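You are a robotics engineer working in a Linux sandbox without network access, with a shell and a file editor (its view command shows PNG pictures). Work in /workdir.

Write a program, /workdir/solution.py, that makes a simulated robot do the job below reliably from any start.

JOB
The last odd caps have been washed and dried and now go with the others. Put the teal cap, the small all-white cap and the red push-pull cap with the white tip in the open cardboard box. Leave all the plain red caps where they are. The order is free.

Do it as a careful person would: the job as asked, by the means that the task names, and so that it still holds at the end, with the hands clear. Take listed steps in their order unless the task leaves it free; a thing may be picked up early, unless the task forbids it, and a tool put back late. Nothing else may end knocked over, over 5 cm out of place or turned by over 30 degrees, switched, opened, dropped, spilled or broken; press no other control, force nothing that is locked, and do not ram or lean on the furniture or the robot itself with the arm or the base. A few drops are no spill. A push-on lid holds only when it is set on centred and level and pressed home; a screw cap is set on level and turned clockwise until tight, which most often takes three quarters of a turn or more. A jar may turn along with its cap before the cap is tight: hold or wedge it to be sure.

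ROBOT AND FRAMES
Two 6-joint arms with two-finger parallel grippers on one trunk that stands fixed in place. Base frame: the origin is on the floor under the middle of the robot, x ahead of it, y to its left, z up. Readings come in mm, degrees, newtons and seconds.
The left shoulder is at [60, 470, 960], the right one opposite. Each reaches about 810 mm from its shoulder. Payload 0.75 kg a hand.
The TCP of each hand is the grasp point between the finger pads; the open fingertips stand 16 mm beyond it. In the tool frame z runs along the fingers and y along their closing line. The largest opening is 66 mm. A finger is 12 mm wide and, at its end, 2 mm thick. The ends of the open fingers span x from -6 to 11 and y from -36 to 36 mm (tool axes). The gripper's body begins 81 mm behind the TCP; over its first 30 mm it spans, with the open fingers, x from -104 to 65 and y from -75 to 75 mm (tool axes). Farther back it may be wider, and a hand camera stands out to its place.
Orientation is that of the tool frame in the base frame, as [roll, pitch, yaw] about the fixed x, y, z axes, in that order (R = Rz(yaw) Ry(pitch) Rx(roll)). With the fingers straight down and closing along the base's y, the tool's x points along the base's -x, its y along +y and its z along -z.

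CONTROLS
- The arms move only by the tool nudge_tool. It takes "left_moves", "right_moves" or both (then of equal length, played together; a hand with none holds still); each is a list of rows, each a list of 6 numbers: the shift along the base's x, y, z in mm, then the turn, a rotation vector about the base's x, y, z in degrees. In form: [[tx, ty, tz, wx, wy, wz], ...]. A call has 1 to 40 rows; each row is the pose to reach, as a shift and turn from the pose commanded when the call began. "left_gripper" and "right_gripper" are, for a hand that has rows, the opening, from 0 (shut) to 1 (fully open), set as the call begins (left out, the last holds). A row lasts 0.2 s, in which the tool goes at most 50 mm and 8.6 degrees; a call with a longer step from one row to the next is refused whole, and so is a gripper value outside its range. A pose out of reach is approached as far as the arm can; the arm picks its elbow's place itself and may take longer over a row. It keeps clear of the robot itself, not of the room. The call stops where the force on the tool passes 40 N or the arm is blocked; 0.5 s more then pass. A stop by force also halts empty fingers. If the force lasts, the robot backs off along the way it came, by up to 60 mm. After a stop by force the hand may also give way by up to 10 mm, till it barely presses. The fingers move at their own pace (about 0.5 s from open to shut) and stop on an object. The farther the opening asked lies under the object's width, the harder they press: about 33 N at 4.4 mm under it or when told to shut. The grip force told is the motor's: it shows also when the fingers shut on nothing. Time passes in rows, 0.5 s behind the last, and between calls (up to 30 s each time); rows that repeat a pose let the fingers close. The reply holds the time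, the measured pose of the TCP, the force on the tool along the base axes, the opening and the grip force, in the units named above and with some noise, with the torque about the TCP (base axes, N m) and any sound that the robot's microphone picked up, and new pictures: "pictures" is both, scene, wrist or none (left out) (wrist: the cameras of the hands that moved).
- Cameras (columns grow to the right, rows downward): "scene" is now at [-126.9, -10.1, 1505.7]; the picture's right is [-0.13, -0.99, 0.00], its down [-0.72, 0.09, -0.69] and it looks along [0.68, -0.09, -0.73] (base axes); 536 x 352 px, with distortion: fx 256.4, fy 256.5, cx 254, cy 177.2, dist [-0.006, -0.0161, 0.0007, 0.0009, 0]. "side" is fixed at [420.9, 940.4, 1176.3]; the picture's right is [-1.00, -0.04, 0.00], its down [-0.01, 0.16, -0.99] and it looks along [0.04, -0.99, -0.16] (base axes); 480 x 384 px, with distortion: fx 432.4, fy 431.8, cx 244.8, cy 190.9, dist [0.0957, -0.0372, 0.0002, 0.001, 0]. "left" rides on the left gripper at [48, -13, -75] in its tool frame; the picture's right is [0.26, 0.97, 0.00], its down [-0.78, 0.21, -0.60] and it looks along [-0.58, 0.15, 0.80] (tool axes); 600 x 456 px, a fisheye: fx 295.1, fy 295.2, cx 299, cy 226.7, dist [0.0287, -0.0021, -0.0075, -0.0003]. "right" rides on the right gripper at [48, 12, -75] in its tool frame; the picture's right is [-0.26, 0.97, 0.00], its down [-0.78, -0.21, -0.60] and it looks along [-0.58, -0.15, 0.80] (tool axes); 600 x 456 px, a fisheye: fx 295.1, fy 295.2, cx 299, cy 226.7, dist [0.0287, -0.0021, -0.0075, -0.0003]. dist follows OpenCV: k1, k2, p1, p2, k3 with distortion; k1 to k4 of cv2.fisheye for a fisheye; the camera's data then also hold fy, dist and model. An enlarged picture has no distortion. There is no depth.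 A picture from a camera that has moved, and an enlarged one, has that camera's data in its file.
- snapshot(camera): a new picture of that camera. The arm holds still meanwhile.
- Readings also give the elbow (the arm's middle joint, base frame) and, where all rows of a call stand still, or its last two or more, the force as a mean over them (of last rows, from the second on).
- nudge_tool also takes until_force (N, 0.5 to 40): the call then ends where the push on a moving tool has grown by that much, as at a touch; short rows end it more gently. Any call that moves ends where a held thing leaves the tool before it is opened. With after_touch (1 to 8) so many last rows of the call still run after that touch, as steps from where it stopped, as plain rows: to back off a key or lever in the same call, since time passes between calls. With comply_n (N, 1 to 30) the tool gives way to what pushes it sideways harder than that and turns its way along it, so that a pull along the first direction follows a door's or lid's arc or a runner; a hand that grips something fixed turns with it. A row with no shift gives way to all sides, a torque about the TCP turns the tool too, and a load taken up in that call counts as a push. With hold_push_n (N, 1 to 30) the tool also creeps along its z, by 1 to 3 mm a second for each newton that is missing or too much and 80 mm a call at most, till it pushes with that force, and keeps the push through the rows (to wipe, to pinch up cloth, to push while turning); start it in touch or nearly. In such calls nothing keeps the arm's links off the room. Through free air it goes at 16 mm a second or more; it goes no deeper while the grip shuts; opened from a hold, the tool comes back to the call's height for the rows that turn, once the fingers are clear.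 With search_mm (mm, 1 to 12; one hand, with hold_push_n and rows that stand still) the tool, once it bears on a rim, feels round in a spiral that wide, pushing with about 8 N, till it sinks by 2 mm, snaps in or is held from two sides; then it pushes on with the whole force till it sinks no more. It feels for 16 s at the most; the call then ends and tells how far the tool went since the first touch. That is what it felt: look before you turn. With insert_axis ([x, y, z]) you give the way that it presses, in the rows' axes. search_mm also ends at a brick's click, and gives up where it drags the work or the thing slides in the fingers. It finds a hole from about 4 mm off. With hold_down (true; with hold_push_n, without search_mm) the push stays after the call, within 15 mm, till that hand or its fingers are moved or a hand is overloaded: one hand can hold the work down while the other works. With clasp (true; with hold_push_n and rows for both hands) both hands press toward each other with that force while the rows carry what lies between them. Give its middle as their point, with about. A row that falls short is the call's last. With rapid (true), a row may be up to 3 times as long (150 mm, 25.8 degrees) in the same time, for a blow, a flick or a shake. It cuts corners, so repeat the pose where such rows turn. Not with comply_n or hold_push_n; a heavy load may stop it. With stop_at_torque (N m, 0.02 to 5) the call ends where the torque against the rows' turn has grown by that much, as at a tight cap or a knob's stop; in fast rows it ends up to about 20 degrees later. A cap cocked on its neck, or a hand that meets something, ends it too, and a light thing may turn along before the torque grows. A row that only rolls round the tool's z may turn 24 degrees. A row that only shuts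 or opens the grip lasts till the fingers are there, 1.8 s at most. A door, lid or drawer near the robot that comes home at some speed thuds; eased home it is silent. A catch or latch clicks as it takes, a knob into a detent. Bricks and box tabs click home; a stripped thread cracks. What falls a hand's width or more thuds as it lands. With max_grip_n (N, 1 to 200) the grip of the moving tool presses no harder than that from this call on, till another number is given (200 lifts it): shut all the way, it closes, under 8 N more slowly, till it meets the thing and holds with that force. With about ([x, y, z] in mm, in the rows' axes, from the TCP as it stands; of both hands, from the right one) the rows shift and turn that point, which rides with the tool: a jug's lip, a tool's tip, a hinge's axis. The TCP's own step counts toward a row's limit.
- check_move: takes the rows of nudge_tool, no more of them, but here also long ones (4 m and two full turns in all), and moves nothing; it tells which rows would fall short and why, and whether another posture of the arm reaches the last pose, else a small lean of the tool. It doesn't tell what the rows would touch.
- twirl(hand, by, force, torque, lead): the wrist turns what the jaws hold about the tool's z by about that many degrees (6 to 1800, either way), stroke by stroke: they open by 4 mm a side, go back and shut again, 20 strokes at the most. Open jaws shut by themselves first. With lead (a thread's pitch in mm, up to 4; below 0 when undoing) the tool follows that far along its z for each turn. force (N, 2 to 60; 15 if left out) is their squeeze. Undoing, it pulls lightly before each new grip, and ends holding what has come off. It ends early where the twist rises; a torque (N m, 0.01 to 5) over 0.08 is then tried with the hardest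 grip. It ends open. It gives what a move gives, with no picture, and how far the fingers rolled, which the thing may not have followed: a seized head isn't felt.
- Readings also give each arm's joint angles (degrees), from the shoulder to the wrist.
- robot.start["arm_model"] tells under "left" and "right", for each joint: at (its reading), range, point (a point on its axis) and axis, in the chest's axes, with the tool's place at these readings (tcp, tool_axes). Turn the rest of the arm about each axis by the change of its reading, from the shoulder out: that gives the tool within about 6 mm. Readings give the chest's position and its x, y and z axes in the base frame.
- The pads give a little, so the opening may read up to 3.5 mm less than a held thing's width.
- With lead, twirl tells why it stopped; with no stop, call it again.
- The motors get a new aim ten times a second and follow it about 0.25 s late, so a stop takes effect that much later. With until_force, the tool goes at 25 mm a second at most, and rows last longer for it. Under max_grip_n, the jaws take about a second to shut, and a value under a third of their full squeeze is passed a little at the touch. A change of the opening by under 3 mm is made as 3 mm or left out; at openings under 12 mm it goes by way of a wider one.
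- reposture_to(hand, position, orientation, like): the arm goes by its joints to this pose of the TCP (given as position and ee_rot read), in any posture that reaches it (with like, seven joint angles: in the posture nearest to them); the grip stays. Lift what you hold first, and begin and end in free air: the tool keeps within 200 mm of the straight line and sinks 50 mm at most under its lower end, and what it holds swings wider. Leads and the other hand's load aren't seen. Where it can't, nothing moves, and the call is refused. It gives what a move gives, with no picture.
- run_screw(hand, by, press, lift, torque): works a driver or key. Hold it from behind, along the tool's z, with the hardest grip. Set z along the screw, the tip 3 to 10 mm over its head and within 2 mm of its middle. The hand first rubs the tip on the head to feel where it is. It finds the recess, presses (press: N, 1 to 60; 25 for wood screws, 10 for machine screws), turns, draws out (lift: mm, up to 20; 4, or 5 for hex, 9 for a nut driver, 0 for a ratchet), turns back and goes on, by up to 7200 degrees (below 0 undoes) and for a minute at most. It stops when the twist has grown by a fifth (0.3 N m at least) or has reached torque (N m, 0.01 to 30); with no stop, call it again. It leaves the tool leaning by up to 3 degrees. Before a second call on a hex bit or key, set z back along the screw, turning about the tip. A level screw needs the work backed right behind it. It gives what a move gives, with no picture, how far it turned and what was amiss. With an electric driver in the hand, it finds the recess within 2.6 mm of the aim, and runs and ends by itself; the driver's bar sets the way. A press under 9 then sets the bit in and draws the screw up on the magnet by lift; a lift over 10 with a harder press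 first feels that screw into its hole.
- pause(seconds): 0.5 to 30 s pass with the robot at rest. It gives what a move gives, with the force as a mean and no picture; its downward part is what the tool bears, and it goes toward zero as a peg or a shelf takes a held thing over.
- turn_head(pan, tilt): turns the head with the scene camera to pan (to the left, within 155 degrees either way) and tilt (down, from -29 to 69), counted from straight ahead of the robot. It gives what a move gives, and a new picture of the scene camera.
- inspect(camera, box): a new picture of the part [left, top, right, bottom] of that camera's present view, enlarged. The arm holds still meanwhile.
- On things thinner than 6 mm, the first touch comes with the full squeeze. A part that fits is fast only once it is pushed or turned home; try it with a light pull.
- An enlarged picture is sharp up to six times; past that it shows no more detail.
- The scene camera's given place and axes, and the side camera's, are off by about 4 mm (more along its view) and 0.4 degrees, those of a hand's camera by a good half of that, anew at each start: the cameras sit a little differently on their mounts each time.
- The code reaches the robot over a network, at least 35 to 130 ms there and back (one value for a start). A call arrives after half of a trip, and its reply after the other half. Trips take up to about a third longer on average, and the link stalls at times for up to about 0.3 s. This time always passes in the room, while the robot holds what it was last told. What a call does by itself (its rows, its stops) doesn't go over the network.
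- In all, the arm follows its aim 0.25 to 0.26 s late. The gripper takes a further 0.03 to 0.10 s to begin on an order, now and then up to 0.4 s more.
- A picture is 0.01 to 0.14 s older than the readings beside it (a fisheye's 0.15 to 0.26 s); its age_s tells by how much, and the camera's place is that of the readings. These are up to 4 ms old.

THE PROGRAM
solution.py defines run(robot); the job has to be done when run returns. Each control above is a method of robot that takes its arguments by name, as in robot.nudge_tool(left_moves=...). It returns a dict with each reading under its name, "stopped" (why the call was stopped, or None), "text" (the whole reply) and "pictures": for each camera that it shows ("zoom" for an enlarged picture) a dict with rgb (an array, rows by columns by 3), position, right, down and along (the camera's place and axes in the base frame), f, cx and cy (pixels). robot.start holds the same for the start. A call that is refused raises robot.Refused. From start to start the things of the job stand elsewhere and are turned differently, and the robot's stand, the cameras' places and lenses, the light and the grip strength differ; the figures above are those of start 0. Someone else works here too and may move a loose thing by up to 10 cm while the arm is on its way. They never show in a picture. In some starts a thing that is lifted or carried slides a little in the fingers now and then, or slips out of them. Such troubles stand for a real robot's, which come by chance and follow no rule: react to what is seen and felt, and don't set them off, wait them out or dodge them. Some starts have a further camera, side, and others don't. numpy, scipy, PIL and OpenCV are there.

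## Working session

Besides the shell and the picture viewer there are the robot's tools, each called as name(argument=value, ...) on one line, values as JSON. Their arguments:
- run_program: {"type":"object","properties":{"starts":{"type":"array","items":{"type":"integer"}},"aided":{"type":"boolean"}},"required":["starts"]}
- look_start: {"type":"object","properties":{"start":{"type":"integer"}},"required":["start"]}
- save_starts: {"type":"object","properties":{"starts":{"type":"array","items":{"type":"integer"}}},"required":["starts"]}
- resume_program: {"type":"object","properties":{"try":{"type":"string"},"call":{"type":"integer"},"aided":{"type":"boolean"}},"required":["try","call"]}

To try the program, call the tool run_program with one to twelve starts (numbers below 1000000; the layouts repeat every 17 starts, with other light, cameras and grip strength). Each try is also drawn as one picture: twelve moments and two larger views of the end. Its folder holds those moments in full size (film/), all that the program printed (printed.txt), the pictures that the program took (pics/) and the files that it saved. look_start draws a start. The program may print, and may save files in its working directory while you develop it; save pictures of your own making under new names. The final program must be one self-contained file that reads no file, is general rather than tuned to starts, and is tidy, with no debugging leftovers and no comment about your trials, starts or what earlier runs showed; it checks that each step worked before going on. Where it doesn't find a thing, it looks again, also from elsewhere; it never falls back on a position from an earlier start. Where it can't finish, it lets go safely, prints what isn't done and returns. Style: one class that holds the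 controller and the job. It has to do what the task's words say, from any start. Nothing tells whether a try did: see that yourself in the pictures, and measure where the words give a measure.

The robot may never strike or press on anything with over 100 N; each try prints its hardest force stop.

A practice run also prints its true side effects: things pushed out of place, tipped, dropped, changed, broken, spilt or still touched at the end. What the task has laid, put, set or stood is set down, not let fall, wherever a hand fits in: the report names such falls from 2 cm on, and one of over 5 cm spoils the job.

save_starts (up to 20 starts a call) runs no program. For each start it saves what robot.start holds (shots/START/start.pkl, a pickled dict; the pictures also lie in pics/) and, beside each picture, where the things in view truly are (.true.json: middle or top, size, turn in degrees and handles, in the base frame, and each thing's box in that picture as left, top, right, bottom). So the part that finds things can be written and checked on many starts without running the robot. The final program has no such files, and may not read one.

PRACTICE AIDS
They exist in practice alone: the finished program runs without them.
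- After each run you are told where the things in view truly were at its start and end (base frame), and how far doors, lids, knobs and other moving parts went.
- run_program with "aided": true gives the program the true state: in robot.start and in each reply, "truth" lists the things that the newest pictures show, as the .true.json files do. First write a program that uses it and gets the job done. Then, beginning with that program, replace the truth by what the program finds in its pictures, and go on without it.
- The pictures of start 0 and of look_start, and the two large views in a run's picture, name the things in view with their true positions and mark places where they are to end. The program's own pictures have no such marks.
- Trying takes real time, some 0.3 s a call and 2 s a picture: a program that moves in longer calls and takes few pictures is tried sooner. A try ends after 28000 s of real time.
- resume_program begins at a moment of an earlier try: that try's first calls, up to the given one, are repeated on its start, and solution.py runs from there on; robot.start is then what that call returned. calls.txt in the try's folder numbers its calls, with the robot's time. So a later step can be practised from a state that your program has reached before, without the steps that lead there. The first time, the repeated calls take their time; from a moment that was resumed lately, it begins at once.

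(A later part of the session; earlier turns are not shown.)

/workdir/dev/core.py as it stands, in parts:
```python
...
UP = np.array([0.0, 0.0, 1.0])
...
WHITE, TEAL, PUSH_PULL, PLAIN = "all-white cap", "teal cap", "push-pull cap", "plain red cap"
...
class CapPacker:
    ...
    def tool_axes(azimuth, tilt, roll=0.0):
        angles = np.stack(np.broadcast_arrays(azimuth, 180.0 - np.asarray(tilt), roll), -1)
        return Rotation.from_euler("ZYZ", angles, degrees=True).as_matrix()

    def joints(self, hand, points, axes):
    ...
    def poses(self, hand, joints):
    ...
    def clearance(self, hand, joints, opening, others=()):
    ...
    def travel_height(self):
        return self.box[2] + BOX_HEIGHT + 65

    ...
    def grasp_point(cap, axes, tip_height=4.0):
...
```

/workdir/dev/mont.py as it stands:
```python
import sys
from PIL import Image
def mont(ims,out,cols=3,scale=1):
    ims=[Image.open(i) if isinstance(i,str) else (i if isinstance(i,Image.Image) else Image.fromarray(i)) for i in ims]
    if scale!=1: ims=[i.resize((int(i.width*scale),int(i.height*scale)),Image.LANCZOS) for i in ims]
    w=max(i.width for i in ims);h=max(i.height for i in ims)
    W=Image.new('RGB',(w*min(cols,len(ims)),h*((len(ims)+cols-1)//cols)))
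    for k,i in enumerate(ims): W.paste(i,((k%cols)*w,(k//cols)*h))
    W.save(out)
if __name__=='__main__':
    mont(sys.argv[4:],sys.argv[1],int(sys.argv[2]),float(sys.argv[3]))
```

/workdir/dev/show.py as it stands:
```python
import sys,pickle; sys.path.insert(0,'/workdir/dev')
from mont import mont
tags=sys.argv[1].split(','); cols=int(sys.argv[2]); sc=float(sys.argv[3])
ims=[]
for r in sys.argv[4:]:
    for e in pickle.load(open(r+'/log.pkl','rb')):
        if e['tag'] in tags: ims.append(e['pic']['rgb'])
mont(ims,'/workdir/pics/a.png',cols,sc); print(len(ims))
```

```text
truly, at the end (base frame, mm): brown bottle cap middle [650.0, -14.0, 732.0], turned -89.0 degrees; cardboard box middle [601.0, -45.0, 867.0], turned 180.0 degrees; washed bottle cap middle [580.0, 6.0, 734.0], turned 63.0 degrees; push-pull cap middle [678.0, -45.0, 738.0], turned 53.0 degrees
truly, parts that move: marked box flap turns from 75 (shut) to 170 (open) degrees: -0 at the start, -0 to -0 on the way, -0 at the end; back box flap turns from 75 (shut) to 170 (open) degrees: -0 at the start, -0 to -0 on the way, -0 at the end; front box flap turns from 75 (shut) to 170 (open) degrees: -0 at the start, -0 to -0 on the way, -0 at the end; outer box flap turns from 250 (shut) to 0 (open) degrees: -0 at the start, -0 to -0 on the way, -0 at the end; green bucket handle turns from 0 (shut) to 256 (open) degrees: -0 at the start, -0 to -0 on the way, -0 at the end; white bucket handle turns from 0 (shut) to 256 (open) degrees: -0 at the start, -0 to -0 on the way, -0 at the end
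PICK teal cap [ 395. -118.  730.] right (-10, 25, array([ 56.,  53.,  85., -39.,  38.,  96.])) 32.4
  back 80 err [-2.5 -1.8 -0.7] F 6.5 [60.1, 29.5, 0.0, 101.1, -34.1, 45.4, 93.6]
  back 35 err [ 1.5 -1.3 -1.7] F 14.5 [57.3, 36.4, 0.0, 98.4, -36.5, 41.3, 94.4]
  back 0 err [-0.8 -1.5  0.1] F 14.7 [55.8, 41.0, 0.0, 96.9, -38.9, 38.2, 96.0]
  above err [ 0.7 -1.7 -7.4] F 24.2 (28, 60, 20, 41, 50)
  rel err [ 1.4 -0.   2.5] F 7.8 spot [566.   5. 920.]
  gaps [23.4, 23.4, 23.4, 23.4] [None, None, 'thud']
view err [-0.7 -2.   2.2] F 7.7
PICK all-white cap [430.  40. 728.] left (-50, 30, array([-49.,  57.,  79.,  -2.,  15.,   2.])) 25.3
  back 80 err [0.2 0.3 1.6] F 5.5 [48.9, 30.1, 0.0, 102.5, 2.6, 17.1, -3.4]
  back 35 err [-0.6  1.8 -3.3] F 15.1 [49.2, 38.7, 0.0, 96.5, -0.1, 15.1, -0.5]
  back 0 err [-0.8  0.8 -1.3] F 17.1 [49.0, 44.9, 0.0, 90.9, 3.5, 14.4, -4.4]
  above err [-1.7 -2.4 -4.4] F 29.3 (-39, 55, 15, 34, 50)
  rel err [ 1.1 -1.3 -4.8] F 32.0 spot [606.  35. 920.]
  gaps [22.6, 22.6, 22.6, 22.6] [None, None, 'thud']
view err [0.5 2.8 3.6] F 22.5
PICK push-pull cap [447. -72. 739.] right (10, 40, array([ 56.,  58.,  81., -71.,  29., 106.])) 24.3
  back 80 err [ 0.7 -1.   0.1] F 5.6 [60.7, 33.4, 0.0, 104.2, -67.7, 32.8, 106.8]
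  MOVED [458.  -5. 739.]
PICK push-pull cap [462.  24. 739.] left (-20, 45, array([ -56.,   63.,   74.,   80.,   25., -107.])) 17.2
  back 80 err [0.6 2.3 1.5] F 6.1 [60.8, 37.1, 0.0, 100.7, -81.0, 28.6, 111.3]
  back 35 err [-0.7  0.3 -2. ] F 16.4 [58.2, 45.1, 0.0, 92.8, -81.8, 26.1, 110.1]
  back 0 err [ 0.2 -0.6  0.4] F 17.3 [56.3, 50.9, 0.0, 85.8, -80.5, 25.1, 107.0]
  MOVED [469.  16. 739.]
PICK push-pull cap [469.  16. 739.] left (0, 45, array([ -60.,   70.,   58.,   61.,   45., -102.])) 16.7
  back 80 err [-1.1  2.5  1.3] F 5.5 [65.7, 46.3, 0.0, 81.2, -59.4, 48.8, 105.6]
  back 35 err [-1.7  1.5 -2. ] F 19.5 [62.5, 52.9, 0.0, 75.5, -60.5, 45.8, 104.7]
  back 0 err [ 0.3  1.4 -0.6] F 20.5 [59.8, 58.1, 0.0, 69.7, -60.5, 44.3, 102.5]
  above err [ 0.6 -0.4  3. ] F 20.4 (-38, 70, 14, 29, 50)
  rel err [ 0.2 -0.1 -6.7] F 34.1 spot [646.   5. 920.]
  gaps [26.0, 25.7, 26.0, 26.0] [None, None, 'thud']
view err [-1.9  1.5  4.8] F 15.8

start 7: the program ran to its end; ended at 128 s after 78 calls; force stops 0; side effects: none; picture: runs/008_start7/film.png
truly, at the start (base frame, mm): brown bottle cap middle [430.0, 90.0, 728.0], turned -180.0 degrees; cardboard box middle [601.0, 5.0, 867.0], turned 180.0 degrees; washed bottle cap middle [443.0, -124.0, 730.0], turned 36.0 degrees; push-pull cap middle [402.0, -76.0, 739.0], turned -165.0 degrees
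truly, at the end (base frame, mm): brown bottle cap middle [689.0, 104.0, 732.0], turned 32.0 degrees; cardboard box middle [601.0, 5.0, 867.0], turned 180.0 degrees; washed bottle cap middle [647.0, 58.0, 734.0], turned 131.0 degrees; push-pull cap middle [588.0, 66.0, 743.0], turned -156.0 degrees
truly, parts that move: marked box flap turns from 75 (shut) to 170 (open) degrees: -0 at the start, -0 to -0 on the way, -0 at the end; back box flap turns from 75 (shut) to 170 (open) degrees: -0 at the start, -0 to -0 on the way, -0 at the end; front box flap turns from 75 (shut) to 170 (open) degrees: -0 at the start, -0 to -0 on the way, -0 at the end; outer box flap turns from 250 (shut) to 0 (open) degrees: -0 at the start, -0 to -0 on the way, -0 at the end; green bucket handle turns from 0 (shut) to 256 (open) degrees: -0 at the start, -0 to -0 on the way, -0 at the end
PICK push-pull cap [402. -76. 739.] right (20, 25, array([ 54.,  53.,  84., -33.,  26.,  63.])) 23.4
  back 80 err [0.5 0.1 1.1] F 6.2 [57.0, 28.4, 0.0, 102.9, -29.5, 31.6, 60.4]
  back 35 err [-0.9 -1.2 -1.2] F 13.9 [55.5, 35.7, 0.0, 99.6, -31.8, 27.5, 61.4]
  back 0 err [0.2 0.3 0. ] F 14.5 [54.3, 41.7, 0.0, 95.3, -33.1, 25.6, 62.1]
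  above err [ 1.6 -0.9 -3.4] F 8.7 (31, 65, 12, 29, 50)
  rel err [ 1.8 -0.9 -3. ] F 27.0 spot [566.  55. 920.]
  gaps [26.5, 26.5, 26.5, 26.5] [None, None, 'thud']
view err [-2.2 -0.2 11. ] F 11.8
PICK all-white cap [430.  90. 728.] left (-10, 30, array([-53.,  55.,  83.,  48.,  28., -83.])) 23.0
  back 80 err [ 0.   1.7 -0. ] F 5.5 [57.3, 30.2, 0.0, 102.4, -42.4, 34.1, 80.9]
  back 35 err [-0.8  0.4 -1.6] F 13.7 [55.1, 37.5, 0.0, 98.7, -45.6, 29.7, 82.5]
  back 0 err [-0.6  0.5 -0.2] F 13.9 [53.5, 43.0, 0.0, 94.7, -47.4, 27.9, 83.1]
  above err [ 0.8  3.2 -2.6] F 24.0 (-50, 50, 15, 37, 50)
  rel err [ 1.2 -0.7 -2. ] F 26.9 spot [606.  85. 920.]
  gaps [22.6, 22.6, 22.6, 22.6] [None, None, 'thud']
view err [1.1 0.8 0.7] F 5.8
PICK teal cap [ 443. -124.  730.] right (-20, 40, array([ 56.,  60.,  77., -57.,  48., 118.])) 22.2
  back 80 err [-0.6 -0.6  1.3] F 5.8 [63.0, 38.7, 0.0, 92.6, -50.6, 55.8, 115.9]
  back 35 err [-0.5 -0.7 -0.7] F 15.3 [59.3, 43.8, 0.0, 91.3, -54.2, 50.8, 116.9]
  back 0 err [ 0.   0.3 -0.8] F 14.9 [56.7, 48.5, 0.0, 88.2, -56.2, 49.0, 117.6]
  above err [ 1.8 -1.5  4.4] F 30.1 (43, 75, 13, 26, 42)
  rel err [ 1.8 -1.2 -5.4] F 34.2 spot [621.  45. 920.]
  gaps [23.5, 23.5, 23.1, 23.1] [None, None, 'thud']
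view err [ 0.2  0.1 -1.1] F 27.1

start 8: the program ran to its end; ended at 134 s after 80 calls; force stops 0; side effects: none; picture: runs/008_start8/film.png
truly, at the start (base frame, mm): brown bottle cap middle [430.0, 90.0, 728.0], turned 180.0 degrees; cardboard box middle [601.0, 5.0, 867.0], turned 180.0 degrees; washed bottle cap middle [382.0, -94.0, 730.0], turned 99.0 degrees; push-pull cap middle [457.0, -124.0, 739.0], turned -5.0 degrees; back box flap middle [614.0, -105.0, 962.0], turned to -0.0 degrees (shut 75.0, open 170.0)
truly, at the end (base frame, mm): brown bottle cap middle [649.0, 38.0, 732.0], turned -62.0 degrees; cardboard box middle [601.0, 5.0, 867.0], turned 180.0 degrees; washed bottle cap middle [574.0, 65.0, 734.0], turned 107.0 degrees; push-pull cap middle [676.0, 102.0, 738.0], turned -50.0 degrees
truly, parts that move: back box flap turns from 75 (shut) to 170 (open) degrees: -0 at the start, -0 to -0 on the way, -0 at the end; front box flap turns from 75 (shut) to 170 (open) degrees: -0 at the start, -0 to -0 on the way, -0 at the end; outer box flap turns from 250 (shut) to 0 (open) degrees: -0 at the start, -0 to -0 on the way, -0 at the end; marked box flap turns from 75 (shut) to 170 (open) degrees: -0 at the start, -0 to -0 on the way, -0 at the end; green bucket handle turns from 0 (shut) to 256 (open) degrees: -0 at the start, -0 to -0 on the way, -0 at the end
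PICK teal cap [382. -94. 730.] right (0, 25, array([ 58.,  53.,  85., -39.,  35.,  89.])) 47.7
  back 80 err [-1.9  0.1  1.2] F 6.4 [62.1, 28.9, 0.0, 101.9, -34.6, 41.8, 86.8]
  back 35 err [ 0.4 -2.  -0.7] F 12.2 [59.3, 35.7, 0.0, 99.3, -36.3, 37.6, 87.1]
  back 0 err [ 0.1 -1.1 -1.6] F 11.8 [57.8, 41.2, 0.0, 96.9, -39.1, 34.4, 89.0]
  above err [-1.9  0.1 -6.3] F 29.7 (31, 65, 12, 28, 50)
  rel err [ 1.6  0.5 -0.9] F 5.8 spot [566.  55. 920.]
  gaps [23.9, 23.9, 23.9, 23.9] [None, None, 'thud']
view err [-4.  -1.8 24.3] F 31.0
PICK all-white cap [430.  90. 728.] left (-10, 30, array([-53.,  55.,  83.,  48.,  28., -83.])) 23.0
  back 80 err [-0.7  2.8 -1.1] F 6.7 [57.1, 29.9, 0.0, 103.3, -42.9, 32.8, 80.9]
  back 35 err [-1.5  0.5 -0.7] F 13.6 [55.1, 37.2, 0.0, 98.8, -44.8, 29.8, 81.8]
  back 0 err [ 0.3  1.1 -0.3] F 14.1 [53.4, 43.1, 0.0, 94.7, -48.0, 27.8, 83.7]
  above err [ 0.1  2.2 -1.5] F 23.9 (-50, 50, 15, 37, 50)
  rel err [1.3 0.8 3.7] F 21.5 spot [606.  85. 920.]
  gaps [22.6, 22.6, 22.6, 22.6] [None, None, 'thud']
view err [ 0.5  0.4 -1.1] F 8.8
PICK push-pull cap [ 457. -124.  739.] right (0, 45, array([ 54.,  57.,  88., -83.,  35., 126.])) 17.2
  back 80 err [-2.1 -2.5 -0.7] F 5.8 [61.0, 32.9, 0.0, 110.4, -77.3, 39.6, 125.0]
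  back 35 err [-0.5 -2.2 -1.6] F 14.4 [56.9, 39.8, 0.0, 105.0, -81.6, 37.0, 126.3]
  back 0 err [ 0.1 -0.8 -0.6] F 14.8 [54.1, 45.1, 0.0, 99.8, -83.3, 35.3, 126.6]
  above err [-2.2  1.1 -6.1] F 32.7 (43, 75, 13, 26, 42)
  rel err [ 0.6  0.1 -0.7] F 9.8 spot [621.  45. 920.]
  gaps [26.7, 26.7, 26.7, 26.7] [None, None, 'thud']
view err [ 2.2  0.9 -6.8] F 8.7

start 10: the program ran to its end; ended at 206 s after 123 calls; force stops 1, the hardest at 40 N; side effects: wet cap was pushed out of place; wet cap was pushed out of place; picture: runs/008_start10/film.png
truly, at the start (base frame, mm): brown bottle cap middle [380.0, 90.0, 728.0], turned -180.0 degrees; cardboard box middle [551.0, 5.0, 867.0], turned 180.0 degrees; washed bottle cap middle [347.0, -80.0, 730.0], turned 132.0 degrees; push-pull cap middle [396.0, -125.0, 739.0], turned 90.0 degrees; back box flap middle [564.0, -105.0, 962.0], turned to -0.0 degrees (shut 75.0, open 170.0)
truly, at the end (base frame, mm): brown bottle cap middle [442.0, 76.0, 728.0], turned 116.0 degrees; cardboard box middle [556.0, 4.0, 867.0], turned -180.0 degrees; washed bottle cap middle [623.0, 97.0, 737.0], turned -46.0 degrees; push-pull cap middle [584.0, 98.0, 738.0], turned 168.0 degrees
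truly, parts that move: back box flap turns from 75 (shut) to 170 (open) degrees: -0 at the start, -0 to -0 on the way, -0 at the end; front box flap turns from 75 (shut) to 170 (open) degrees: -0 at the start, -0 to -0 on the way, -0 at the end; outer box flap turns from 250 (shut) to 0 (open) degrees: -0 at the start, -0 to -0 on the way, -0 at the end; green bucket handle turns from 0 (shut) to 256 (open) degrees: -0 at the start, -0 to -0 on the way, -0 at the end; white bucket handle turns from 0 (shut) to 256 (open) degrees: -0 at the start, -0 to -0 on the way, -0 at the end; marked box flap turns from 75 (shut) to 170 (open) degrees: -0 at the start, -0 to -0 on the way, -0 at the end
5.2, 0.0, 100.8, -37.2, 39.1, 92.8]
  MOVED [399. -52. 730.]
PICK all-white cap [380.  90. 728.] left (10, 30, array([ -61.,   55.,   82.,   45.,   42., -105.])) 22.6
  back 80 err [-0.8  2.9  0.1] F 7.6 [66.1, 32.6, 0.0, 97.7, -39.5, 49.6, 102.9]
  back 35 err [-0.7  0.6 -0.6] F 17.0 [63.4, 38.7, 0.0, 95.8, -42.5, 45.0, 104.0]
  back 0 err [-0.8  0.1 -0.5] F 16.9 [61.2, 43.3, 0.0, 94.1, -45.3, 41.3, 105.3]
  above err [-1.1  1.3 -1.6] F 25.0 (-12, 45, 15, 46, 50)
  rel err [ 1.3 -1.8 -2.8] F 11.4 spot [516.  60. 920.]
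  gaps [0.0, 0.0, 0.0, 0.0] [None, None, None]
view err [-1.3 -0.1  3.4] F 21.8
PICK push-pull cap [ 396. -125.  739.] right (-20, 40, array([ 61.,  57.,  84., -57.,  49., 125.])) 19.0
  back 80 err [ 1.3 -0.7  1.2] F 6.3 [68.1, 35.7, 0.0, 98.9, -50.9, 56.0, 122.0]
  back 35 err [-0.9 -0.7 -2.2] F 16.4 [64.7, 41.5, 0.0, 97.0, -53.7, 52.8, 123.2]
  back 0 err [ 0.4 -0.3 -1.1] F 14.5 [61.6, 45.3, 0.0, 96.0, -57.7, 48.8, 124.9]
  above err [ 0.1 -3.6 -3.3] F 32.6 (76, 75, 13, 26, 50)
  rel err [ 2.9 -1.6 -1. ] F 14.8 spot [566.  55. 920.]
  gaps [26.8, 26.8, 26.6, 26.6] [None, None, 'thud']
view err [-1.5  0.8 -0.6] F 18.6
PICK teal cap [399. -52. 730.] right (0, 40, array([ 64.,  60.,  78., -62.,  41., 112.])) 22.7
  back 80 err [-1.1 -1.8  1.6] F 7.1 [70.0, 36.4, 0.0, 97.5, -57.5, 46.4, 111.5]
  back 35 err [-0.6 -2.1 -3.2] F 16.5 [66.3, 43.3, 0.0, 93.2, -59.7, 43.2, 111.5]
  back 0 err [ 0.7 -1.3  0.5] F 17.0 [63.7, 47.7, 0.0, 89.7, -62.1, 40.9, 112.5]
  above err [-1.6 -2.  -5.8] F 29.5 (43, 70, 12, 23, 42)
  rel err [0.9 2.2 5. ] F 10.4 spot [613.7  45.9 920. ]
  gaps [23.6, 23.6, 23.6, 23.6] [None, None, 'thud']
view err [ 2.8 -3.4 -4.8] F 15.6
PICK all-white cap [436.  86. 728.] left (0, 45, array([ -59.,   59.,   83.,   76.,   39., -122.])) 4.8
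  back 80 err [-1.   1.9  0.5] F 6.5 [66.0, 35.7, 0.0, 103.7, -69.6, 43.6, 120.7]
  back 35 err [-1.   1.6 -0.7] F 14.6 [62.1, 42.2, 0.0, 98.8, -72.5, 40.9, 120.8]
  back 0 err [-0.7 -3.3  2.6] F 21.6 [59.5, 47.1, 0.0, 94.2, -75.7, 38.8, 121.4]
  MOVED [442.  83. 728.]
PICK all-white cap [442.  83. 728.] left (0, 45, array([ -59.,   60.,   81.,   75.,   39., -120.])) 0.7
  back 80 err [-1.9  0.6  1.7] F 7.3 [65.5, 36.2, 0.0, 102.3, -68.7, 43.5, 119.2]
  back 35 err [-0.2  1.1 -2.3] F 16.4 [61.6, 43.2, 0.0, 97.2, -72.4, 40.9, 120.0]
  STOP stopped in row 3 (left hand): the force on the tool passed its limit at 40 N (the readings are from after the stop); the commanded pose is now the measured one

start 11: the program ran to its end; ended at 137 s after 80 calls; force stops 0; side effects: none; picture: runs/008_start11/film.png
truly, at the start (base frame, mm): brown bottle cap middle [380.0, 40.0, 728.0], turned -180.0 degrees; cardboard box middle [551.0, -45.0, 867.0], turned 180.0 degrees; washed bottle cap middle [336.0, -72.0, 730.0], turned 16.0 degrees; push-pull cap middle [335.0, -121.0, 739.0], turned -121.0 degrees
truly, at the end (base frame, mm): brown bottle cap middle [639.0, -11.0, 736.0], turned -33.0 degrees; cardboard box middle [551.0, -45.0, 867.0], turned -180.0 degrees; washed bottle cap middle [544.0, 38.0, 737.0], turned 111.0 degrees; push-pull cap middle [628.0, -35.0, 738.0], turned -135.0 degrees
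truly, parts that move: marked box flap turns from 75 (shut) to 170 (open) degrees: -0 at the start, -0 to -0 on the way, -0 at the end; back box flap turns from 75 (shut) to 170 (open) degrees: -0 at the start, -0 to -0 on the way, -0 at the end; front box flap turns from 75 (shut) to 170 (open) degrees: -0 at the start, -0 to -0 on the way, -0 at the end; outer box flap turns from 250 (shut) to 0 (open) degrees: -0 at the start, -0 to -0 on the way, -0 at the end; green bucket handle turns from 0 (shut) to 256 (open) degrees: -0 at the start, -0 to -0 on the way, -0 at the end; white bucket handle turns from 0 (shut) to 256 (open) degrees: -0 at the start, -0 to -0 on the way, -0 at the end
PICK teal cap [336. -72. 730.] right (90, 20, array([ 50.,  50.,  89.,  28.,  28., -63.])) 19.3
  back 80 err [-3.2  0.6 -0.1] F 7.1 [47.8, 25.6, 0.0, 105.8, 23.3, 36.2, -60.3]
  back 35 err [-0.5 -0.7 -0.8] F 14.0 [48.8, 32.8, 0.0, 103.5, 26.3, 31.2, -62.9]
  back 0 err [-0.4  0.  -0.8] F 13.6 [50.1, 38.5, 0.0, 100.5, 27.5, 28.3, -62.6]
  above err [-0.5 -0.3 -4.2] F 21.4 (16, 55, 13, 40, 50)
  rel err [-0.1  1.4  1.4] F 7.7 spot [516.   5. 920.]
  gaps [23.6, 23.6, 23.6, 23.6] [None, None, 'thud']
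view err [1.1 0.9 5.1] F 23.1
PICK push-pull cap [ 335. -121.  739.] right (-30, 25, array([ 63.,  52.,  86., -34.,  48., 118.])) 35.4
  back 80 err [1.3 2.2 4.3] F 6.7 [67.1, 31.4, 0.0, 96.2, -28.9, 58.9, 114.1]
  back 35 err [-1.  -1.4 -1.5] F 6.6 [64.9, 36.5, 0.0, 98.1, -32.1, 52.3, 116.6]
  back 0 err [ 0.1 -1.2 -1.1] F 14.4 [62.9, 40.7, 0.0, 97.8, -34.4, 48.4, 117.7]
  above err [ 0.1 -0.5 -4. ] F 26.0 (43, 55, 15, 36, 50)
  rel err [ 1.2  0.3 -5.7] F 30.2 spot [566.   5. 920.]
  gaps [26.4, 26.4, 26.4, 26.4] [None, None, 'thud']
view err [ 1.2 -0.4  0.2] F 8.3
PICK all-white cap [380.  40. 728.] left (-20, 30, array([-60.,  55.,  82.,  46.,  27., -80.])) 22.5
  back 80 err [ 1.8 -0.1  1.4] F 6.5 [63.9, 30.2, 0.0, 102.3, -42.1, 31.5, 77.5]
  back 35 err [ 0.2  0.6 -2.2] F 14.0 [62.0, 38.0, 0.0, 97.8, -44.5, 28.8, 78.8]
  back 0 err [ 0.8  0.9 -0.2] F 14.3 [60.5, 43.4, 0.0, 93.9, -46.9, 26.7, 80.0]
  above err [-2.6 -2.3 -4.2] F 24.8 (-39, 55, 15, 34, 50)
  rel err [ 0.6 -0.2 -4.4] F 28.0 spot [606.  35. 920.]
  gaps [22.4, 22.4, 22.4, 22.4] [None, None, 'thud']
view err [-0.3  0.9 -0.8] F 30.3

start 12: the program ran to its end; ended at 150 s after 91 calls; force stops 0; side effects: none; picture: runs/008_start12/film.png
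truly, at the start (base frame, mm): brown bottle cap middle [430.0, 90.0, 728.0], turned 180.0 degrees; cardboard box middle [601.0, 5.0, 867.0], turned 180.0 degrees; washed bottle cap middle [418.0, -52.0, 730.0], turned -178.0 degrees; push-pull cap middle [393.0, -134.0, 739.0], turned -86.0 degrees; marked box flap middle [524.0, 19.0, 955.0], turned to -0.0 degrees (shut 75.0, open 170.0); back box flap middle [614.0, -105.0, 962.0], turned to -0.0 degrees (shut 75.0, open 170.0)
truly, at the end (base frame, mm): brown bottle cap middle [642.0, 40.0, 732.0], turned -78.0 degrees; cardboard box middle [601.0, 5.0, 867.0], turned 180.0 degrees; washed bottle cap middle [628.0, 23.0, 737.0], turned -18.0 degrees; push-pull cap middle [588.0, 57.0, 743.0], turned -34.0 degrees
truly, parts that move: marked box flap turns from 75 (shut) to 170 (open) degrees: -0 at the start, -0 to -0 on the way, -0 at the end; back box flap turns from 75 (shut) to 170 (open) degrees: -0 at the start, -0 to -0 on the way, -0 at the end; front box flap turns from 75 (shut) to 170 (open) degrees: -0 at the start, -0 to -0 on the way, -0 at the end; outer box flap turns from 250 (shut) to 0 (open) degrees: -0 at the start, -0 to -0 on the way, -0 at the end; green bucket handle turns from 0 (shut) to 256 (open) degrees: -0 at the start, -0 to -0 on the way, -0 at the end
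PICK push-pull cap [ 393. -134.  739.] right (-20, 25, array([ 55.,  53.,  85., -38.,  42., 104.])) 34.3
  back 80 err [-0.5 -1.3  1.5] F 7.3 [59.8, 30.2, 0.0, 99.4, -33.2, 50.2, 101.6]
  back 35 err [-1.8 -2.5 -1.9] F 14.5 [57.4, 36.4, 0.0, 98.5, -35.7, 45.6, 102.9]
  back 0 err [ 0.9 -0.3 -1. ] F 15.5 [55.3, 41.2, 0.0, 96.7, -37.5, 41.8, 103.3]
  above err [ 0.9 -2.5 -9.3] F 30.5 (31, 65, 12, 28, 50)
  rel err [ 1.8  1.6 -7.1] F 7.1 spot [566.  55. 920.]
  gaps [26.5, 26.5, 26.5, 26.5] [None, None, 'thud']
view err [-3.9 -1.2 17.3] F 24.9
PICK all-white cap [430.  90. 728.] left (-10, 30, array([-53.,  55.,  83.,  48.,  28., -83.])) 23.0
  back 80 err [-1.   1.2  1.6] F 6.5 [57.2, 29.6, 0.0, 103.2, -42.1, 32.9, 80.5]
  back 35 err [-0.6  0.7 -2. ] F 12.9 [55.0, 37.5, 0.0, 98.6, -45.2, 29.8, 82.2]
  back 0 err [0.1 0.4 0. ] F 14.0 [53.4, 43.1, 0.0, 94.6, -47.6, 27.8, 83.6]
  above err [ 0.9 -0.3  0.9] F 5.0 (-50, 50, 15, 37, 50)
  rel err [-0.   0.6 -7.1] F 27.9 spot [606.  85. 920.]
  gaps [22.6, 22.4, 22.4, 22.4] [None, None, 'thud']
view err [ 0.6 -0.2 -0.8] F 8.8
PICK teal cap [418. -52. 730.] right (50, 25, array([49., 55., 79.,  1., 20., -1.])) 21.9
  back 80 err [-1.5  1.7  0.7] F 8.3 [49.2, 29.7, 0.0, 100.3, 2.8, 24.8, -4.0]
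  back 35 err [-2.2 -1.7 -1.7] F 17.1 [49.4, 37.5, 0.0, 96.0, 0.5, 21.8, -1.0]
  MOVED [ 383. -106.  730.]
PICK teal cap [ 383. -106.  730.] right (0, 25, array([ 57.,  51.,  88., -40.,  33.,  90.])) 46.1
  back 80 err [-0.  -1.8  0.9] F 7.1 [60.8, 27.4, 0.0, 104.7, -35.2, 40.2, 86.5]
  back 35 err [-1.1 -2.4 -2.5] F 14.7 [58.6, 34.6, 0.0, 102.2, -37.8, 35.9, 87.9]
  back 0 err [-0.  -1.4 -0.9] F 14.2 [56.8, 39.9, 0.0, 99.5, -40.0, 33.0, 89.7]
  above err [ -0.3  -0.3 -11.7] F 31.9 (43, 75, 13, 26, 42)
  rel err [ 0.5  1.6 -4.8] F 35.1 spot [621.  45. 920.]
  gaps [23.4, 23.4, 23.4, 23.4] [None, None, 'thud']
view err [ 2.6 -2.2  2. ] F 11.6

start 14: the program ran to its end; ended at 134 s after 79 calls; force stops 0; side effects: carton tipped; dry cap tipped; dry cap tipped; dry cap tipped; dry cap tipped; dry cap tipped; picture: runs/008_start14/film.png
truly, at the start (base frame, mm): brown bottle cap middle [380.0, 40.0, 728.0], turned -180.0 degrees; cardboard box middle [551.0, -45.0, 867.0], turned 180.0 degrees; washed bottle cap middle [394.0, -187.0, 730.0], turned 148.0 degrees; push-pull cap middle [344.0, -128.0, 739.0], turned 0.0 degrees; marked box flap middle [474.0, -31.0, 955.0], turned to -0.0 degrees (shut 75.0, open 170.0); back box flap middle [564.0, -155.0, 962.0], turned to -0.0 degrees (shut 75.0, open 170.0)
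truly, at the end (base frame, mm): brown bottle cap middle [543.0, 120.0, 738.0], turned 56.0 degrees; cardboard box middle [597.0, 25.0, 893.0], turned -172.0 degrees; washed bottle cap middle [89.0, 47.0, 152.0], turned 13.0 degrees; push-pull cap middle [547.0, 61.0, 747.0], turned -142.0 degrees
truly, parts that move: marked box flap turns from 75 (shut) to 170 (open) degrees: -0 at the start, -0 to 1.4 on the way, 1.4 at the end; back box flap turns from 75 (shut) to 170 (open) degrees: -0 at the start, -0 to 0.1 on the way, 0.1 at the end; front box flap turns from 75 (shut) to 170 (open) degrees: -0 at the start, -0 to -0 on the way, -0 at the end; outer box flap turns from 250 (shut) to 0 (open) degrees: -0 at the start, -0 to -0 on the way, 0 at the end; green bucket handle turns from 0 (shut) to 256 (open) degrees: -0 at the start, -0 to -0 on the way, -0 at the end; white bucket handle turns from 0 (shut) to 256 (open) degrees: -0 at the start, -0 to -0 on the way, -0 at the end
PICK push-pull cap [ 344. -128.  739.] right (-30, 25, array([ 61.,  52.,  87., -35.,  47., 117.])) 37.4
  back 80 err [ 0.2 -1.6  1.1] F 6.2 [65.8, 30.9, 0.0, 98.0, -30.0, 57.5, 114.0]
  back 35 err [ 0.5 -1.1 -0.6] F 6.4 [63.3, 36.3, 0.0, 98.3, -32.4, 52.0, 115.2]
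  back 0 err [-0.7 -0.4 -1.1] F 14.0 [61.7, 40.7, 0.0, 98.0, -35.2, 48.1, 117.2]
  above err [-0.3 -1.9 -4.4] F 21.4 (16, 55, 13, 40, 50)
  rel err [ 1.8 -0.1  2.8] F 9.0 spot [516.   5. 920.]
  gaps [26.4, 26.4, 26.4, 26.4] [None, None, 'thud']
view err [ 0.6 -0.4 -2.7] F 35.1
PICK all-white cap [380.  40. 728.] left (-20, 30, array([-60.,  55.,  82.,  46.,  27., -80.])) 22.5
  back 80 err [ 0.4  0.8 -0.7] F 7.4 [64.1, 30.4, 0.0, 102.2, -41.6, 32.0, 77.2]
  back 35 err [-0.4  0.8 -0.4] F 15.1 [62.2, 37.7, 0.0, 98.0, -45.0, 29.0, 79.5]
  back 0 err [ 0.1  0.8 -0.8] F 15.1 [60.5, 43.4, 0.0, 94.1, -47.4, 26.3, 80.4]
  above err [-1.9 -0.5  5.1] F 26.4 (-71, 55, 16, 39, 50)
  rel err [ 0.4 -0.2  1.1] F 4.3 spot [556.  35. 920.]
  gaps [22.5, 22.5, 22.5, 22.5] [None, None, 'thud']
view err [1.8 1.9 3.5] F 32.2
PICK teal cap [ 394. -187.  730.] right (-30, 40, array([ 58.,  53.,  93., -58.,  49., 133.])) 19.1
  back 80 err [ 1.1 -0.6  1. ] F 8.0 [65.1, 32.6, 0.0, 105.3, -49.5, 58.0, 128.7]
  back 35 err [-0.6 -1.8 -1.1] F 11.1 [61.0, 37.6, 0.0, 105.3, -53.4, 52.9, 130.6]
  back 0 err [-0.6 -1.8 -0.2] F 15.8 [58.0, 41.7, 0.0, 104.4, -57.4, 50.0, 132.8]
  above err [-18.6  16.5  12.7] F 25.0 (57, 65, 15, 37, 50)
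  rel err [ 8.6 -9.4 16.2] F 22.5 spot [596.   5. 920.]
  gaps [23.4, 23.4, 23.4, 23.4] [None, None, None]
view err [ 6.  -3.1 -4.3] F 9.0

start 15: the program ran to its end; ended at 136 s after 79 calls; force stops 0; side effects: none; picture: runs/008_start15/film.png
truly, at the start (base frame, mm): brown bottle cap middle [380.0, 90.0, 728.0], turned 180.0 degrees; cardboard box middle [551.0, 5.0, 867.0], turned 180.0 degrees; washed bottle cap middle [346.0, -82.0, 730.0], turned 117.0 degrees; push-pull cap middle [355.0, -131.0, 739.0], turned 63.0 degrees; back box flap middle [564.0, -105.0, 962.0], turned to -0.0 degrees (shut 75.0, open 170.0)
truly, at the end (base frame, mm): brown bottle cap middle [557.0, 67.0, 732.0], turned 165.0 degrees; cardboard box middle [551.0, 5.0, 867.0], turned 180.0 degrees; washed bottle cap middle [588.0, 32.0, 734.0], turned 166.0 degrees; push-pull cap middle [617.0, 8.0, 738.0], turned -78.0 degrees
truly, parts that move: back box flap turns from 75 (shut) to 170 (open) degrees: -0 at the start, -0 to -0 on the way, -0 at the end; front box flap turns from 75 (shut) to 170 (open) degrees: -0 at the start, -0 to -0 on the way, -0 at the end; outer box flap turns from 250 (shut) to 0 (open) degrees: -0 at the start, -0 to -0 on the way, -0 at the end; green bucket handle turns from 0 (shut) to 256 (open) degrees: -0 at the start, -0 to -0 on the way, -0 at the end; white bucket handle turns from 0 (shut) to 256 (open) degrees: -0 at the start, -0 to -0 on the way, -0 at the end; marked box flap turns from 75 (shut) to 170 (open) degrees: -0 at the start, -0 to -0 on the way, -0 at the end
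PICK all-white cap [380.  90. 728.] left (0, 30, array([ -60.,   53.,   87.,   50.,   35., -100.])) 23.4
  back 80 err [-1.7 -1.3 -0. ] F 5.8 [65.5, 29.7, 0.0, 103.6, -43.7, 41.9, 97.7]
  back 35 err [0.5 1.7 1.1] F 14.4 [62.2, 35.8, 0.0, 101.3, -46.6, 37.4, 98.7]
  back 0 err [ 0.4  0.1 -0.8] F 13.5 [60.2, 41.6, 0.0, 98.1, -49.4, 34.8, 100.4]
  above err [-1.1 -0.6 -2.9] F 23.5 (-12, 45, 15, 46, 50)
  rel err [-0.  -0.8 -3.2] F 25.9 spot [516.  60. 920.]
  gaps [22.6, 22.6, 22.2, 22.2] [None, None, 'thud']
view err [0.5 0.3 3.1] F 10.5
PICK push-pull cap [ 355. -131.  739.] right (-60, 20, array([ 57.,  56.,  76., -21.,  59., 129.])) 18.9
  back 80 err [-0.1  0.6  0.6] F 6.2 [59.8, 37.9, 0.0, 82.7, -18.5, 70.5, 128.3]
  back 35 err [ 0.5 -0.7 -0.3] F 6.8 [58.1, 41.4, 0.0, 85.9, -19.7, 63.9, 128.4]
  back 0 err [-0.5 -0.3 -0.1] F 6.4 [56.8, 44.5, 0.0, 87.6, -20.8, 58.9, 129.7]
  above err [ 4.  -2.9 -5.3] F 9.2 (76, 75, 13, 26, 50)
  rel err [ -0.4  -0.8 -10. ] F 33.7 spot [566.  55. 920.]
  gaps [26.6, 26.6, 26.6, 26.6] [None, None, 'thud']
view err [-0.6  0.1  3.9] F 9.0
PICK teal cap [346. -82. 730.] right (0, 25, array([ 63.,  52.,  87., -40.,  36.,  95.])) 34.5
  back 80 err [-1.2 -1.4 -1. ] F 6.1 [67.2, 28.6, 0.0, 103.0, -35.3, 43.9, 92.2]
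  back 35 err [ 0.2 -1.4 -0.4] F 14.5 [64.4, 34.8, 0.0, 101.3, -37.4, 38.6, 92.7]
  back 0 err [-0.4 -0.9 -0.6] F 14.6 [62.7, 40.2, 0.0, 98.9, -39.7, 35.8, 94.5]
  above err [-0.7 -1.6 -8.3] F 28.9 (43, 70, 13, 26, 42)
  rel err [1.6 0.3 1.7] F 4.5 spot [611.  45. 920.]
  gaps [23.4, 23.4, 23.4, 23.4] [None, None, 'thud']
view err [ 4.2 -3.2  1.6] F 34.6

start 16: the program ran to its end; ended at 128 s after 80 calls; force stops 0; side effects: none; picture: runs/008_start16/film.png
truly, at the start (base frame, mm): brown bottle cap middle [430.0, 40.0, 728.0], turned -180.0 degrees; cardboard box middle [601.0, -45.0, 867.0], turned 180.0 degrees; washed bottle cap middle [386.0, -92.0, 730.0], turned 15.0 degrees; push-pull cap middle [446.0, -117.0, 739.0], turned -158.0 degrees
truly, at the end (base frame, mm): brown bottle cap middle [652.0, -27.0, 732.0], turned -103.0 degrees; cardboard box middle [601.0, -45.0, 867.0], turned -180.0 degrees; washed bottle cap middle [575.0, 21.0, 734.0], turned -160.0 degrees; push-pull cap middle [687.0, 56.0, 738.0], turned -12.0 degrees
truly, parts that move: marked box flap turns from 75 (shut) to 170 (open) degrees: -0 at the start, -0 to -0 on the way, -0 at the end; back box flap turns from 75 (shut) to 170 (open) degrees: -0 at the start, -0 to -0 on the way, -0 at the end; front box flap turns from 75 (shut) to 170 (open) degrees: -0 at the start, -0 to -0 on the way, -0 at the end; outer box flap turns from 250 (shut) to 0 (open) degrees: -0 at the start, -0 to -0 on the way, -0 at the end; green bucket handle turns from 0 (shut) to 256 (open) degrees: -0 at the start, -0 to -0 on the way, -0 at the end; white bucket handle turns from 0 (shut) to 256 (open) degrees: -0 at the start, -0 to -0 on the way,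 -0 at the end
PICK teal cap [386. -92. 730.] right (10, 25, array([ 56.,  52.,  87., -39.,  29.,  79.])) 38.0
  back 80 err [ 0.4 -0.7  3.2] F 8.0 [59.8, 26.9, 0.0, 105.2, -34.1, 35.8, 75.9]
  back 35 err [-1.1 -1.5 -2.2] F 15.6 [58.0, 34.7, 0.0, 102.0, -37.1, 31.9, 77.9]
  back 0 err [ 0.8 -0.6 -0.9] F 16.7 [56.4, 40.3, 0.0, 98.7, -39.6, 29.1, 79.5]
  above err [-1.  -0.3 -5.4] F 26.3 (28, 60, 20, 41, 50)
  rel err [2.9 0.2 5.2] F 9.0 spot [566.   5. 920.]
  gaps [23.6, 23.6, 23.6, 23.6] [None, None, 'thud']
view err [-0.7  0.8 -2.1] F 37.8
PICK all-white cap [430.  40. 728.] left (-50, 30, array([-49.,  57.,  79.,  -2.,  14.,   2.])) 25.3
  back 80 err [-3.9  0.8  3.2] F 6.7 [49.4, 29.4, 0.0, 103.3, 1.0, 16.8, -1.8]
  back 35 err [ 0.5  0.5 -2.2] F 14.0 [49.0, 38.8, 0.0, 95.8, 1.6, 15.8, -2.3]
  back 0 err [ 0.4 -0.3  0.9] F 8.6 [49.1, 44.8, 0.0, 90.6, 1.8, 14.6, -2.8]
  above err [-2.8  0.2 -3.9] F 24.7 (-39, 55, 15, 34, 50)
  rel err [2.3 1.1 0.2] F 6.9 spot [606.  35. 920.]
  gaps [22.6, 22.6, 22.6, 22.6] [None, None, 'thud']
view err [-0.1  0.6 -0.8] F 10.9
PICK push-pull cap [ 446. -117.  739.] right (-10, 40, array([ 56.,  58.,  81., -63.,  41., 115.])) 23.7
  back 80 err [-3.3  1.9 -0.3] F 6.1 [62.6, 35.7, 0.0, 99.3, -56.8, 47.3, 113.9]
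  back 35 err [ 2.3 -2.6  0.4] F 15.8 [58.1, 41.5, 0.0, 96.0, -59.8, 43.8, 113.7]
  back 0 err [-1.2 -1.3  0.6] F 16.7 [55.9, 46.1, 0.0, 93.4, -63.2, 41.0, 115.7]
  above err [-1.   0.6  3.2] F 16.2 (54, 75, 14, 27, 50)
  rel err [-0.4  0.5  1.9] F 7.2 spot [646.   5. 920.]
  gaps [26.4, 26.4, 26.4, 26.4] [None, None, 'thud']
view err [ 1.3 -2.5 -3.8] F 8.3
```

View /workdir/runs/008_start14/film.png

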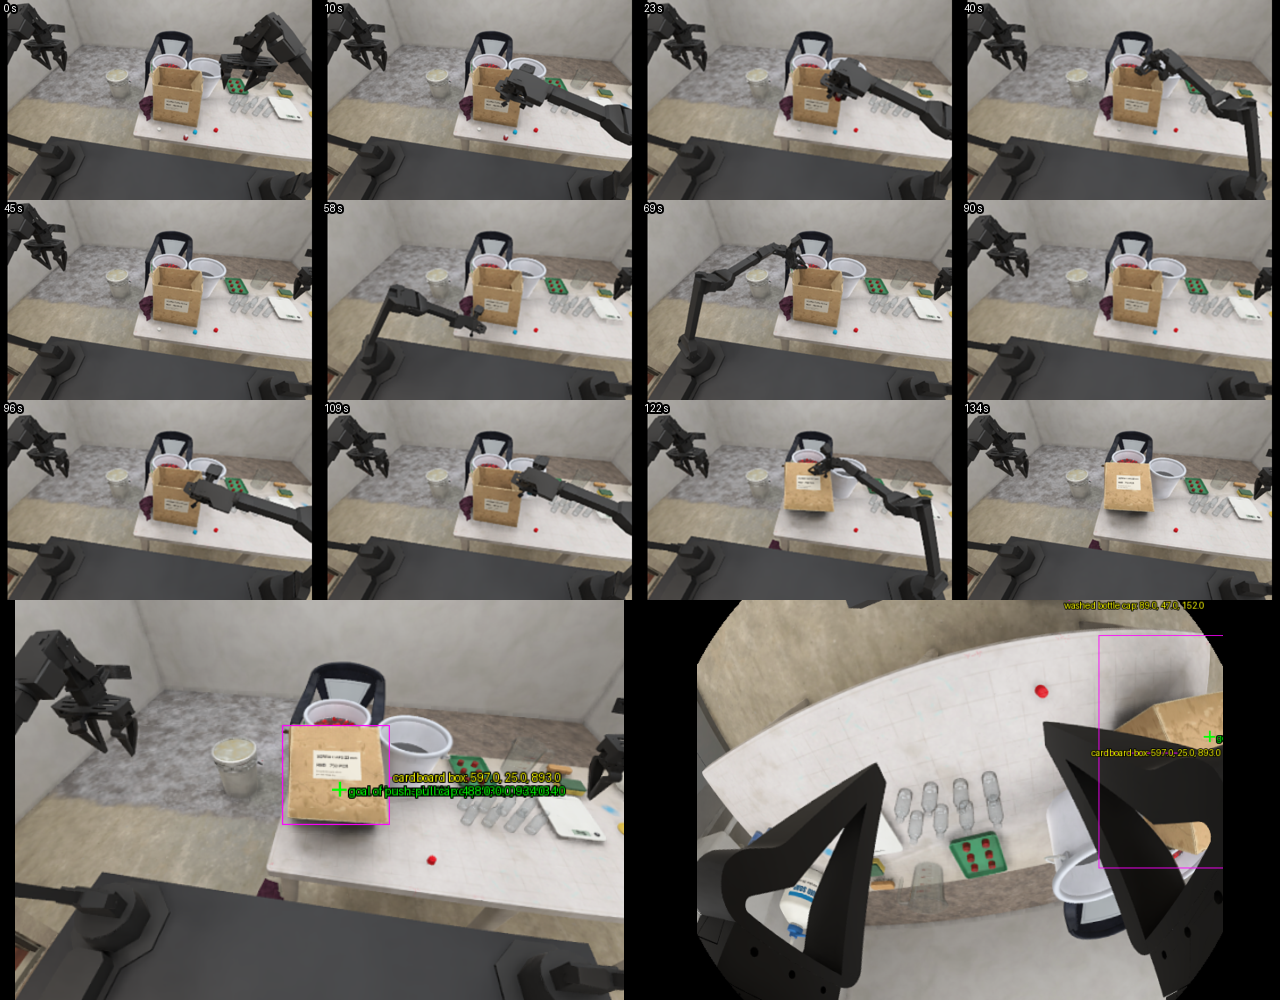

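```bash
cd /workdir && tail -32 runs/008_start14/calls.txt | cut -c1-200; ls runs/008_start14/pics | tail -30; cat runs/008_start10/printed.txt | head -8
```

```text
48 74.5 s nudge_tool
49 76.9 s nudge_tool
50 83.7 s nudge_tool
51 83.7 s snapshot
52 83.8 s inspect
53 89.8 s nudge_tool
54 89.9 s snapshot
55 89.9 s inspect
56 91.6 s nudge_tool
57 95.6 s nudge_tool
58 95.6 s snapshot
59 98.8 s nudge_tool
60 98.9 s inspect
61 100.9 s nudge_tool
62 100.9 s inspect
63 102.7 s nudge_tool
64 102.8 s inspect
65 104.3 s nudge_tool
66 104.4 s inspect
67 108.8 s nudge_tool
68 114.0 s nudge_tool
69 114.2 s snapshot
70 116.6 s nudge_tool
71 118.2 s nudge_tool
72 119.6 s nudge_tool
73 122.0 s nudge_tool
74 128.5 s nudge_tool
75 128.6 s snapshot
76 128.7 s inspect
77 134.2 s nudge_tool
78 134.3 s snapshot
79 134.4 s inspect
054_scene.json
054_scene.png
062_left.json
062_left.png
063_zoom.json
063_zoom.png
066_scene.json
066_scene.png
067_zoom.json
067_zoom.png
071_scene.json
071_scene.png
073_zoom.json
073_zoom.png
076_zoom.json
076_zoom.png
078_zoom.json
078_zoom.png
080_zoom.json
080_zoom.png
084_scene.json
084_scene.png
092_right.json
092_right.png
093_zoom.json
093_zoom.png
095_scene.json
095_scene.png
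096_zoom.json
096_zoom.png
PICK teal cap [347. -80. 730.] right (0, 25, array([ 63.,  52.,  87., -40.,  36.,  94.])) 33.6
  back 80 err [-1.  -0.4  0.4] F 6.9 [67.0, 28.6, 0.0, 102.6, -34.8, 43.4, 91.7]
  back 35 err [-0.8 -3.1 -1.4] F 16.1 [64.4, 35.2, 0.0, 100.8, -37.2, 39.1, 92.8]
  MOVED [399. -52. 730.]
PICK all-white cap [380.  90. 728.] left (10, 30, array([ -61.,   55.,   82.,   45.,   42., -105.])) 22.6
  back 80 err [-0.8  2.9  0.1] F 7.6 [66.1, 32.6, 0.0, 97.7, -39.5, 49.6, 102.9]
  back 35 err [-0.7  0.6 -0.6] F 17.0 [63.4, 38.7, 0.0, 95.8, -42.5, 45.0, 104.0]
  back 0 err [-0.8  0.1 -0.5] F 16.9 [61.2, 43.3, 0.0, 94.1, -45.3, 41.3, 105.3]
```

```bash
cd /workdir && cat dev/plantest.py | head -40; cat > dev/t1.py <<'EOF'
import sys,pickle; sys.path.insert(0,'/workdir/dev')
from core import *
np.set_printoptions(precision=1,suppress=True,linewidth=170)
st=pickle.load(open('/workdir/shots/14/start.pkl','rb'))
c=CapPacker(SimpleNamespace(start=st)); c.box=np.array([551,-45,720,0.])
cap=SimpleNamespace(kind=TEAL,middle=np.array([394,-187,730.]),axis=UP)
R=c.tool_axes(-30,40); g=c.grasp_point(cap,R,6); top=np.r_[g[:2],c.travel_height()]
R2=c.tool_axes(57,65); above=np.array([596,5,1080.])-R2@[3,0,8]*[1,1,0]
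a=c.joints('right',top,R)[0]; b=c.joints('right',above,R2)[0]
path=np.linspace(a,b,15); P,A,E=c.poses('right',path)
print(np.c_[path,P,c.clearance('right',path,24)])
EOF
python3 dev/t1.py
```

```text
import sys,time; sys.path.insert(0,'/workdir/dev')
import os; os.chdir('/workdir')
from core import *
import pickle,json
np.set_printoptions(precision=1,suppress=True,linewidth=170)
K={'brown bottle cap':WHITE,'washed bottle cap':TEAL,'push-pull cap':PUSH_PULL}
for s in range(17):
    d=pickle.load(open(f'shots/{s}/start.pkl','rb'))
    c=CapPacker(SimpleNamespace(start=d))
    c.taken=np.mgrid[-75:90:10,-140:-3:8].reshape(2,-1).T
    th={t['name']:t for cam in d['pictures'] for t in json.load(open(f'shots/{s}/pics/000_{cam}.true.json'))['things']}
    c.box=np.r_[th['cardboard box']['centre'][:2],720,0]
    c.caps=[SimpleNamespace(kind=K[n],middle=np.array(th[n]['centre']),axis=UP) for n in K]
    c.caps.append(SimpleNamespace(kind=PLAIN,middle=c.box[:3]+[-121,-275,10],axis=UP))
    t=time.time()
    print(s,c.box[:2],[(h,(r:=c.plan_release(h)) and (r.point-c.box[:3],r.info)) for h in HANDS])
    for cap in c.caps[:3]:
        g=c.plan_grasp(cap); print('    ',cap.kind,cap.middle,g and (g.hand,round(float(g.room),1),g.info))
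print(time.time()-t)
[[  58.    21.6   70.6  -40.    87.    89.9  389.8 -184.6 1080.    75.7]
 [  56.4   23.7   68.2  -34.7   83.2   80.6  397.9 -164.9 1066.6   62.2]
 [  54.9   25.8   65.7  -29.3   79.5   71.4  406.3 -144.9 1055.3   51. ]
 [  53.3   27.9   63.3  -24.    75.7   62.2  415.1 -124.8 1046.2   41.4]
 [  51.8   30.    60.8  -18.6   71.9   53.   424.8 -104.8 1039.4   30.1]
 [  50.2   32.2   58.4  -13.2   68.1   43.7  435.4  -85.5 1035.1   17.8]
 [  48.7   34.3   55.9   -7.9   64.3   34.5  447.3  -67.1 1033.1    5.4]
 [  47.1   36.4   53.5   -2.5   60.5   25.3  460.5  -50.1 1033.4   -1.6]
 [  45.5   38.5   51.     2.9   56.8   16.1  475.2  -34.8 1035.8    0.7]
 [  44.    40.6   48.6    8.2   53.     6.9  491.4  -21.7 1040.2    5.6]
 [  42.4   42.8   46.1   13.6   49.2   -2.4  509.1  -11.2 1046.2   17.2]
 [  40.9   44.9   43.7   18.9   45.4  -11.6  528.2   -3.4 1053.5   27.2]
 [  39.3   47.    41.2   24.3   41.6  -20.8  548.7    1.1 1061.9   27.1]
 [  37.8   49.1   38.8   29.7   37.8  -30.   570.3    2.3 1070.8   30. ]
 [  36.2   51.2   36.3   35.    34.1  -39.2  592.7   -0.  1080.    39.3]]
```

```bash
cd /workdir && python3 dev/show.py wrist 6 0.5 runs/008_start2
```

```text
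18
```

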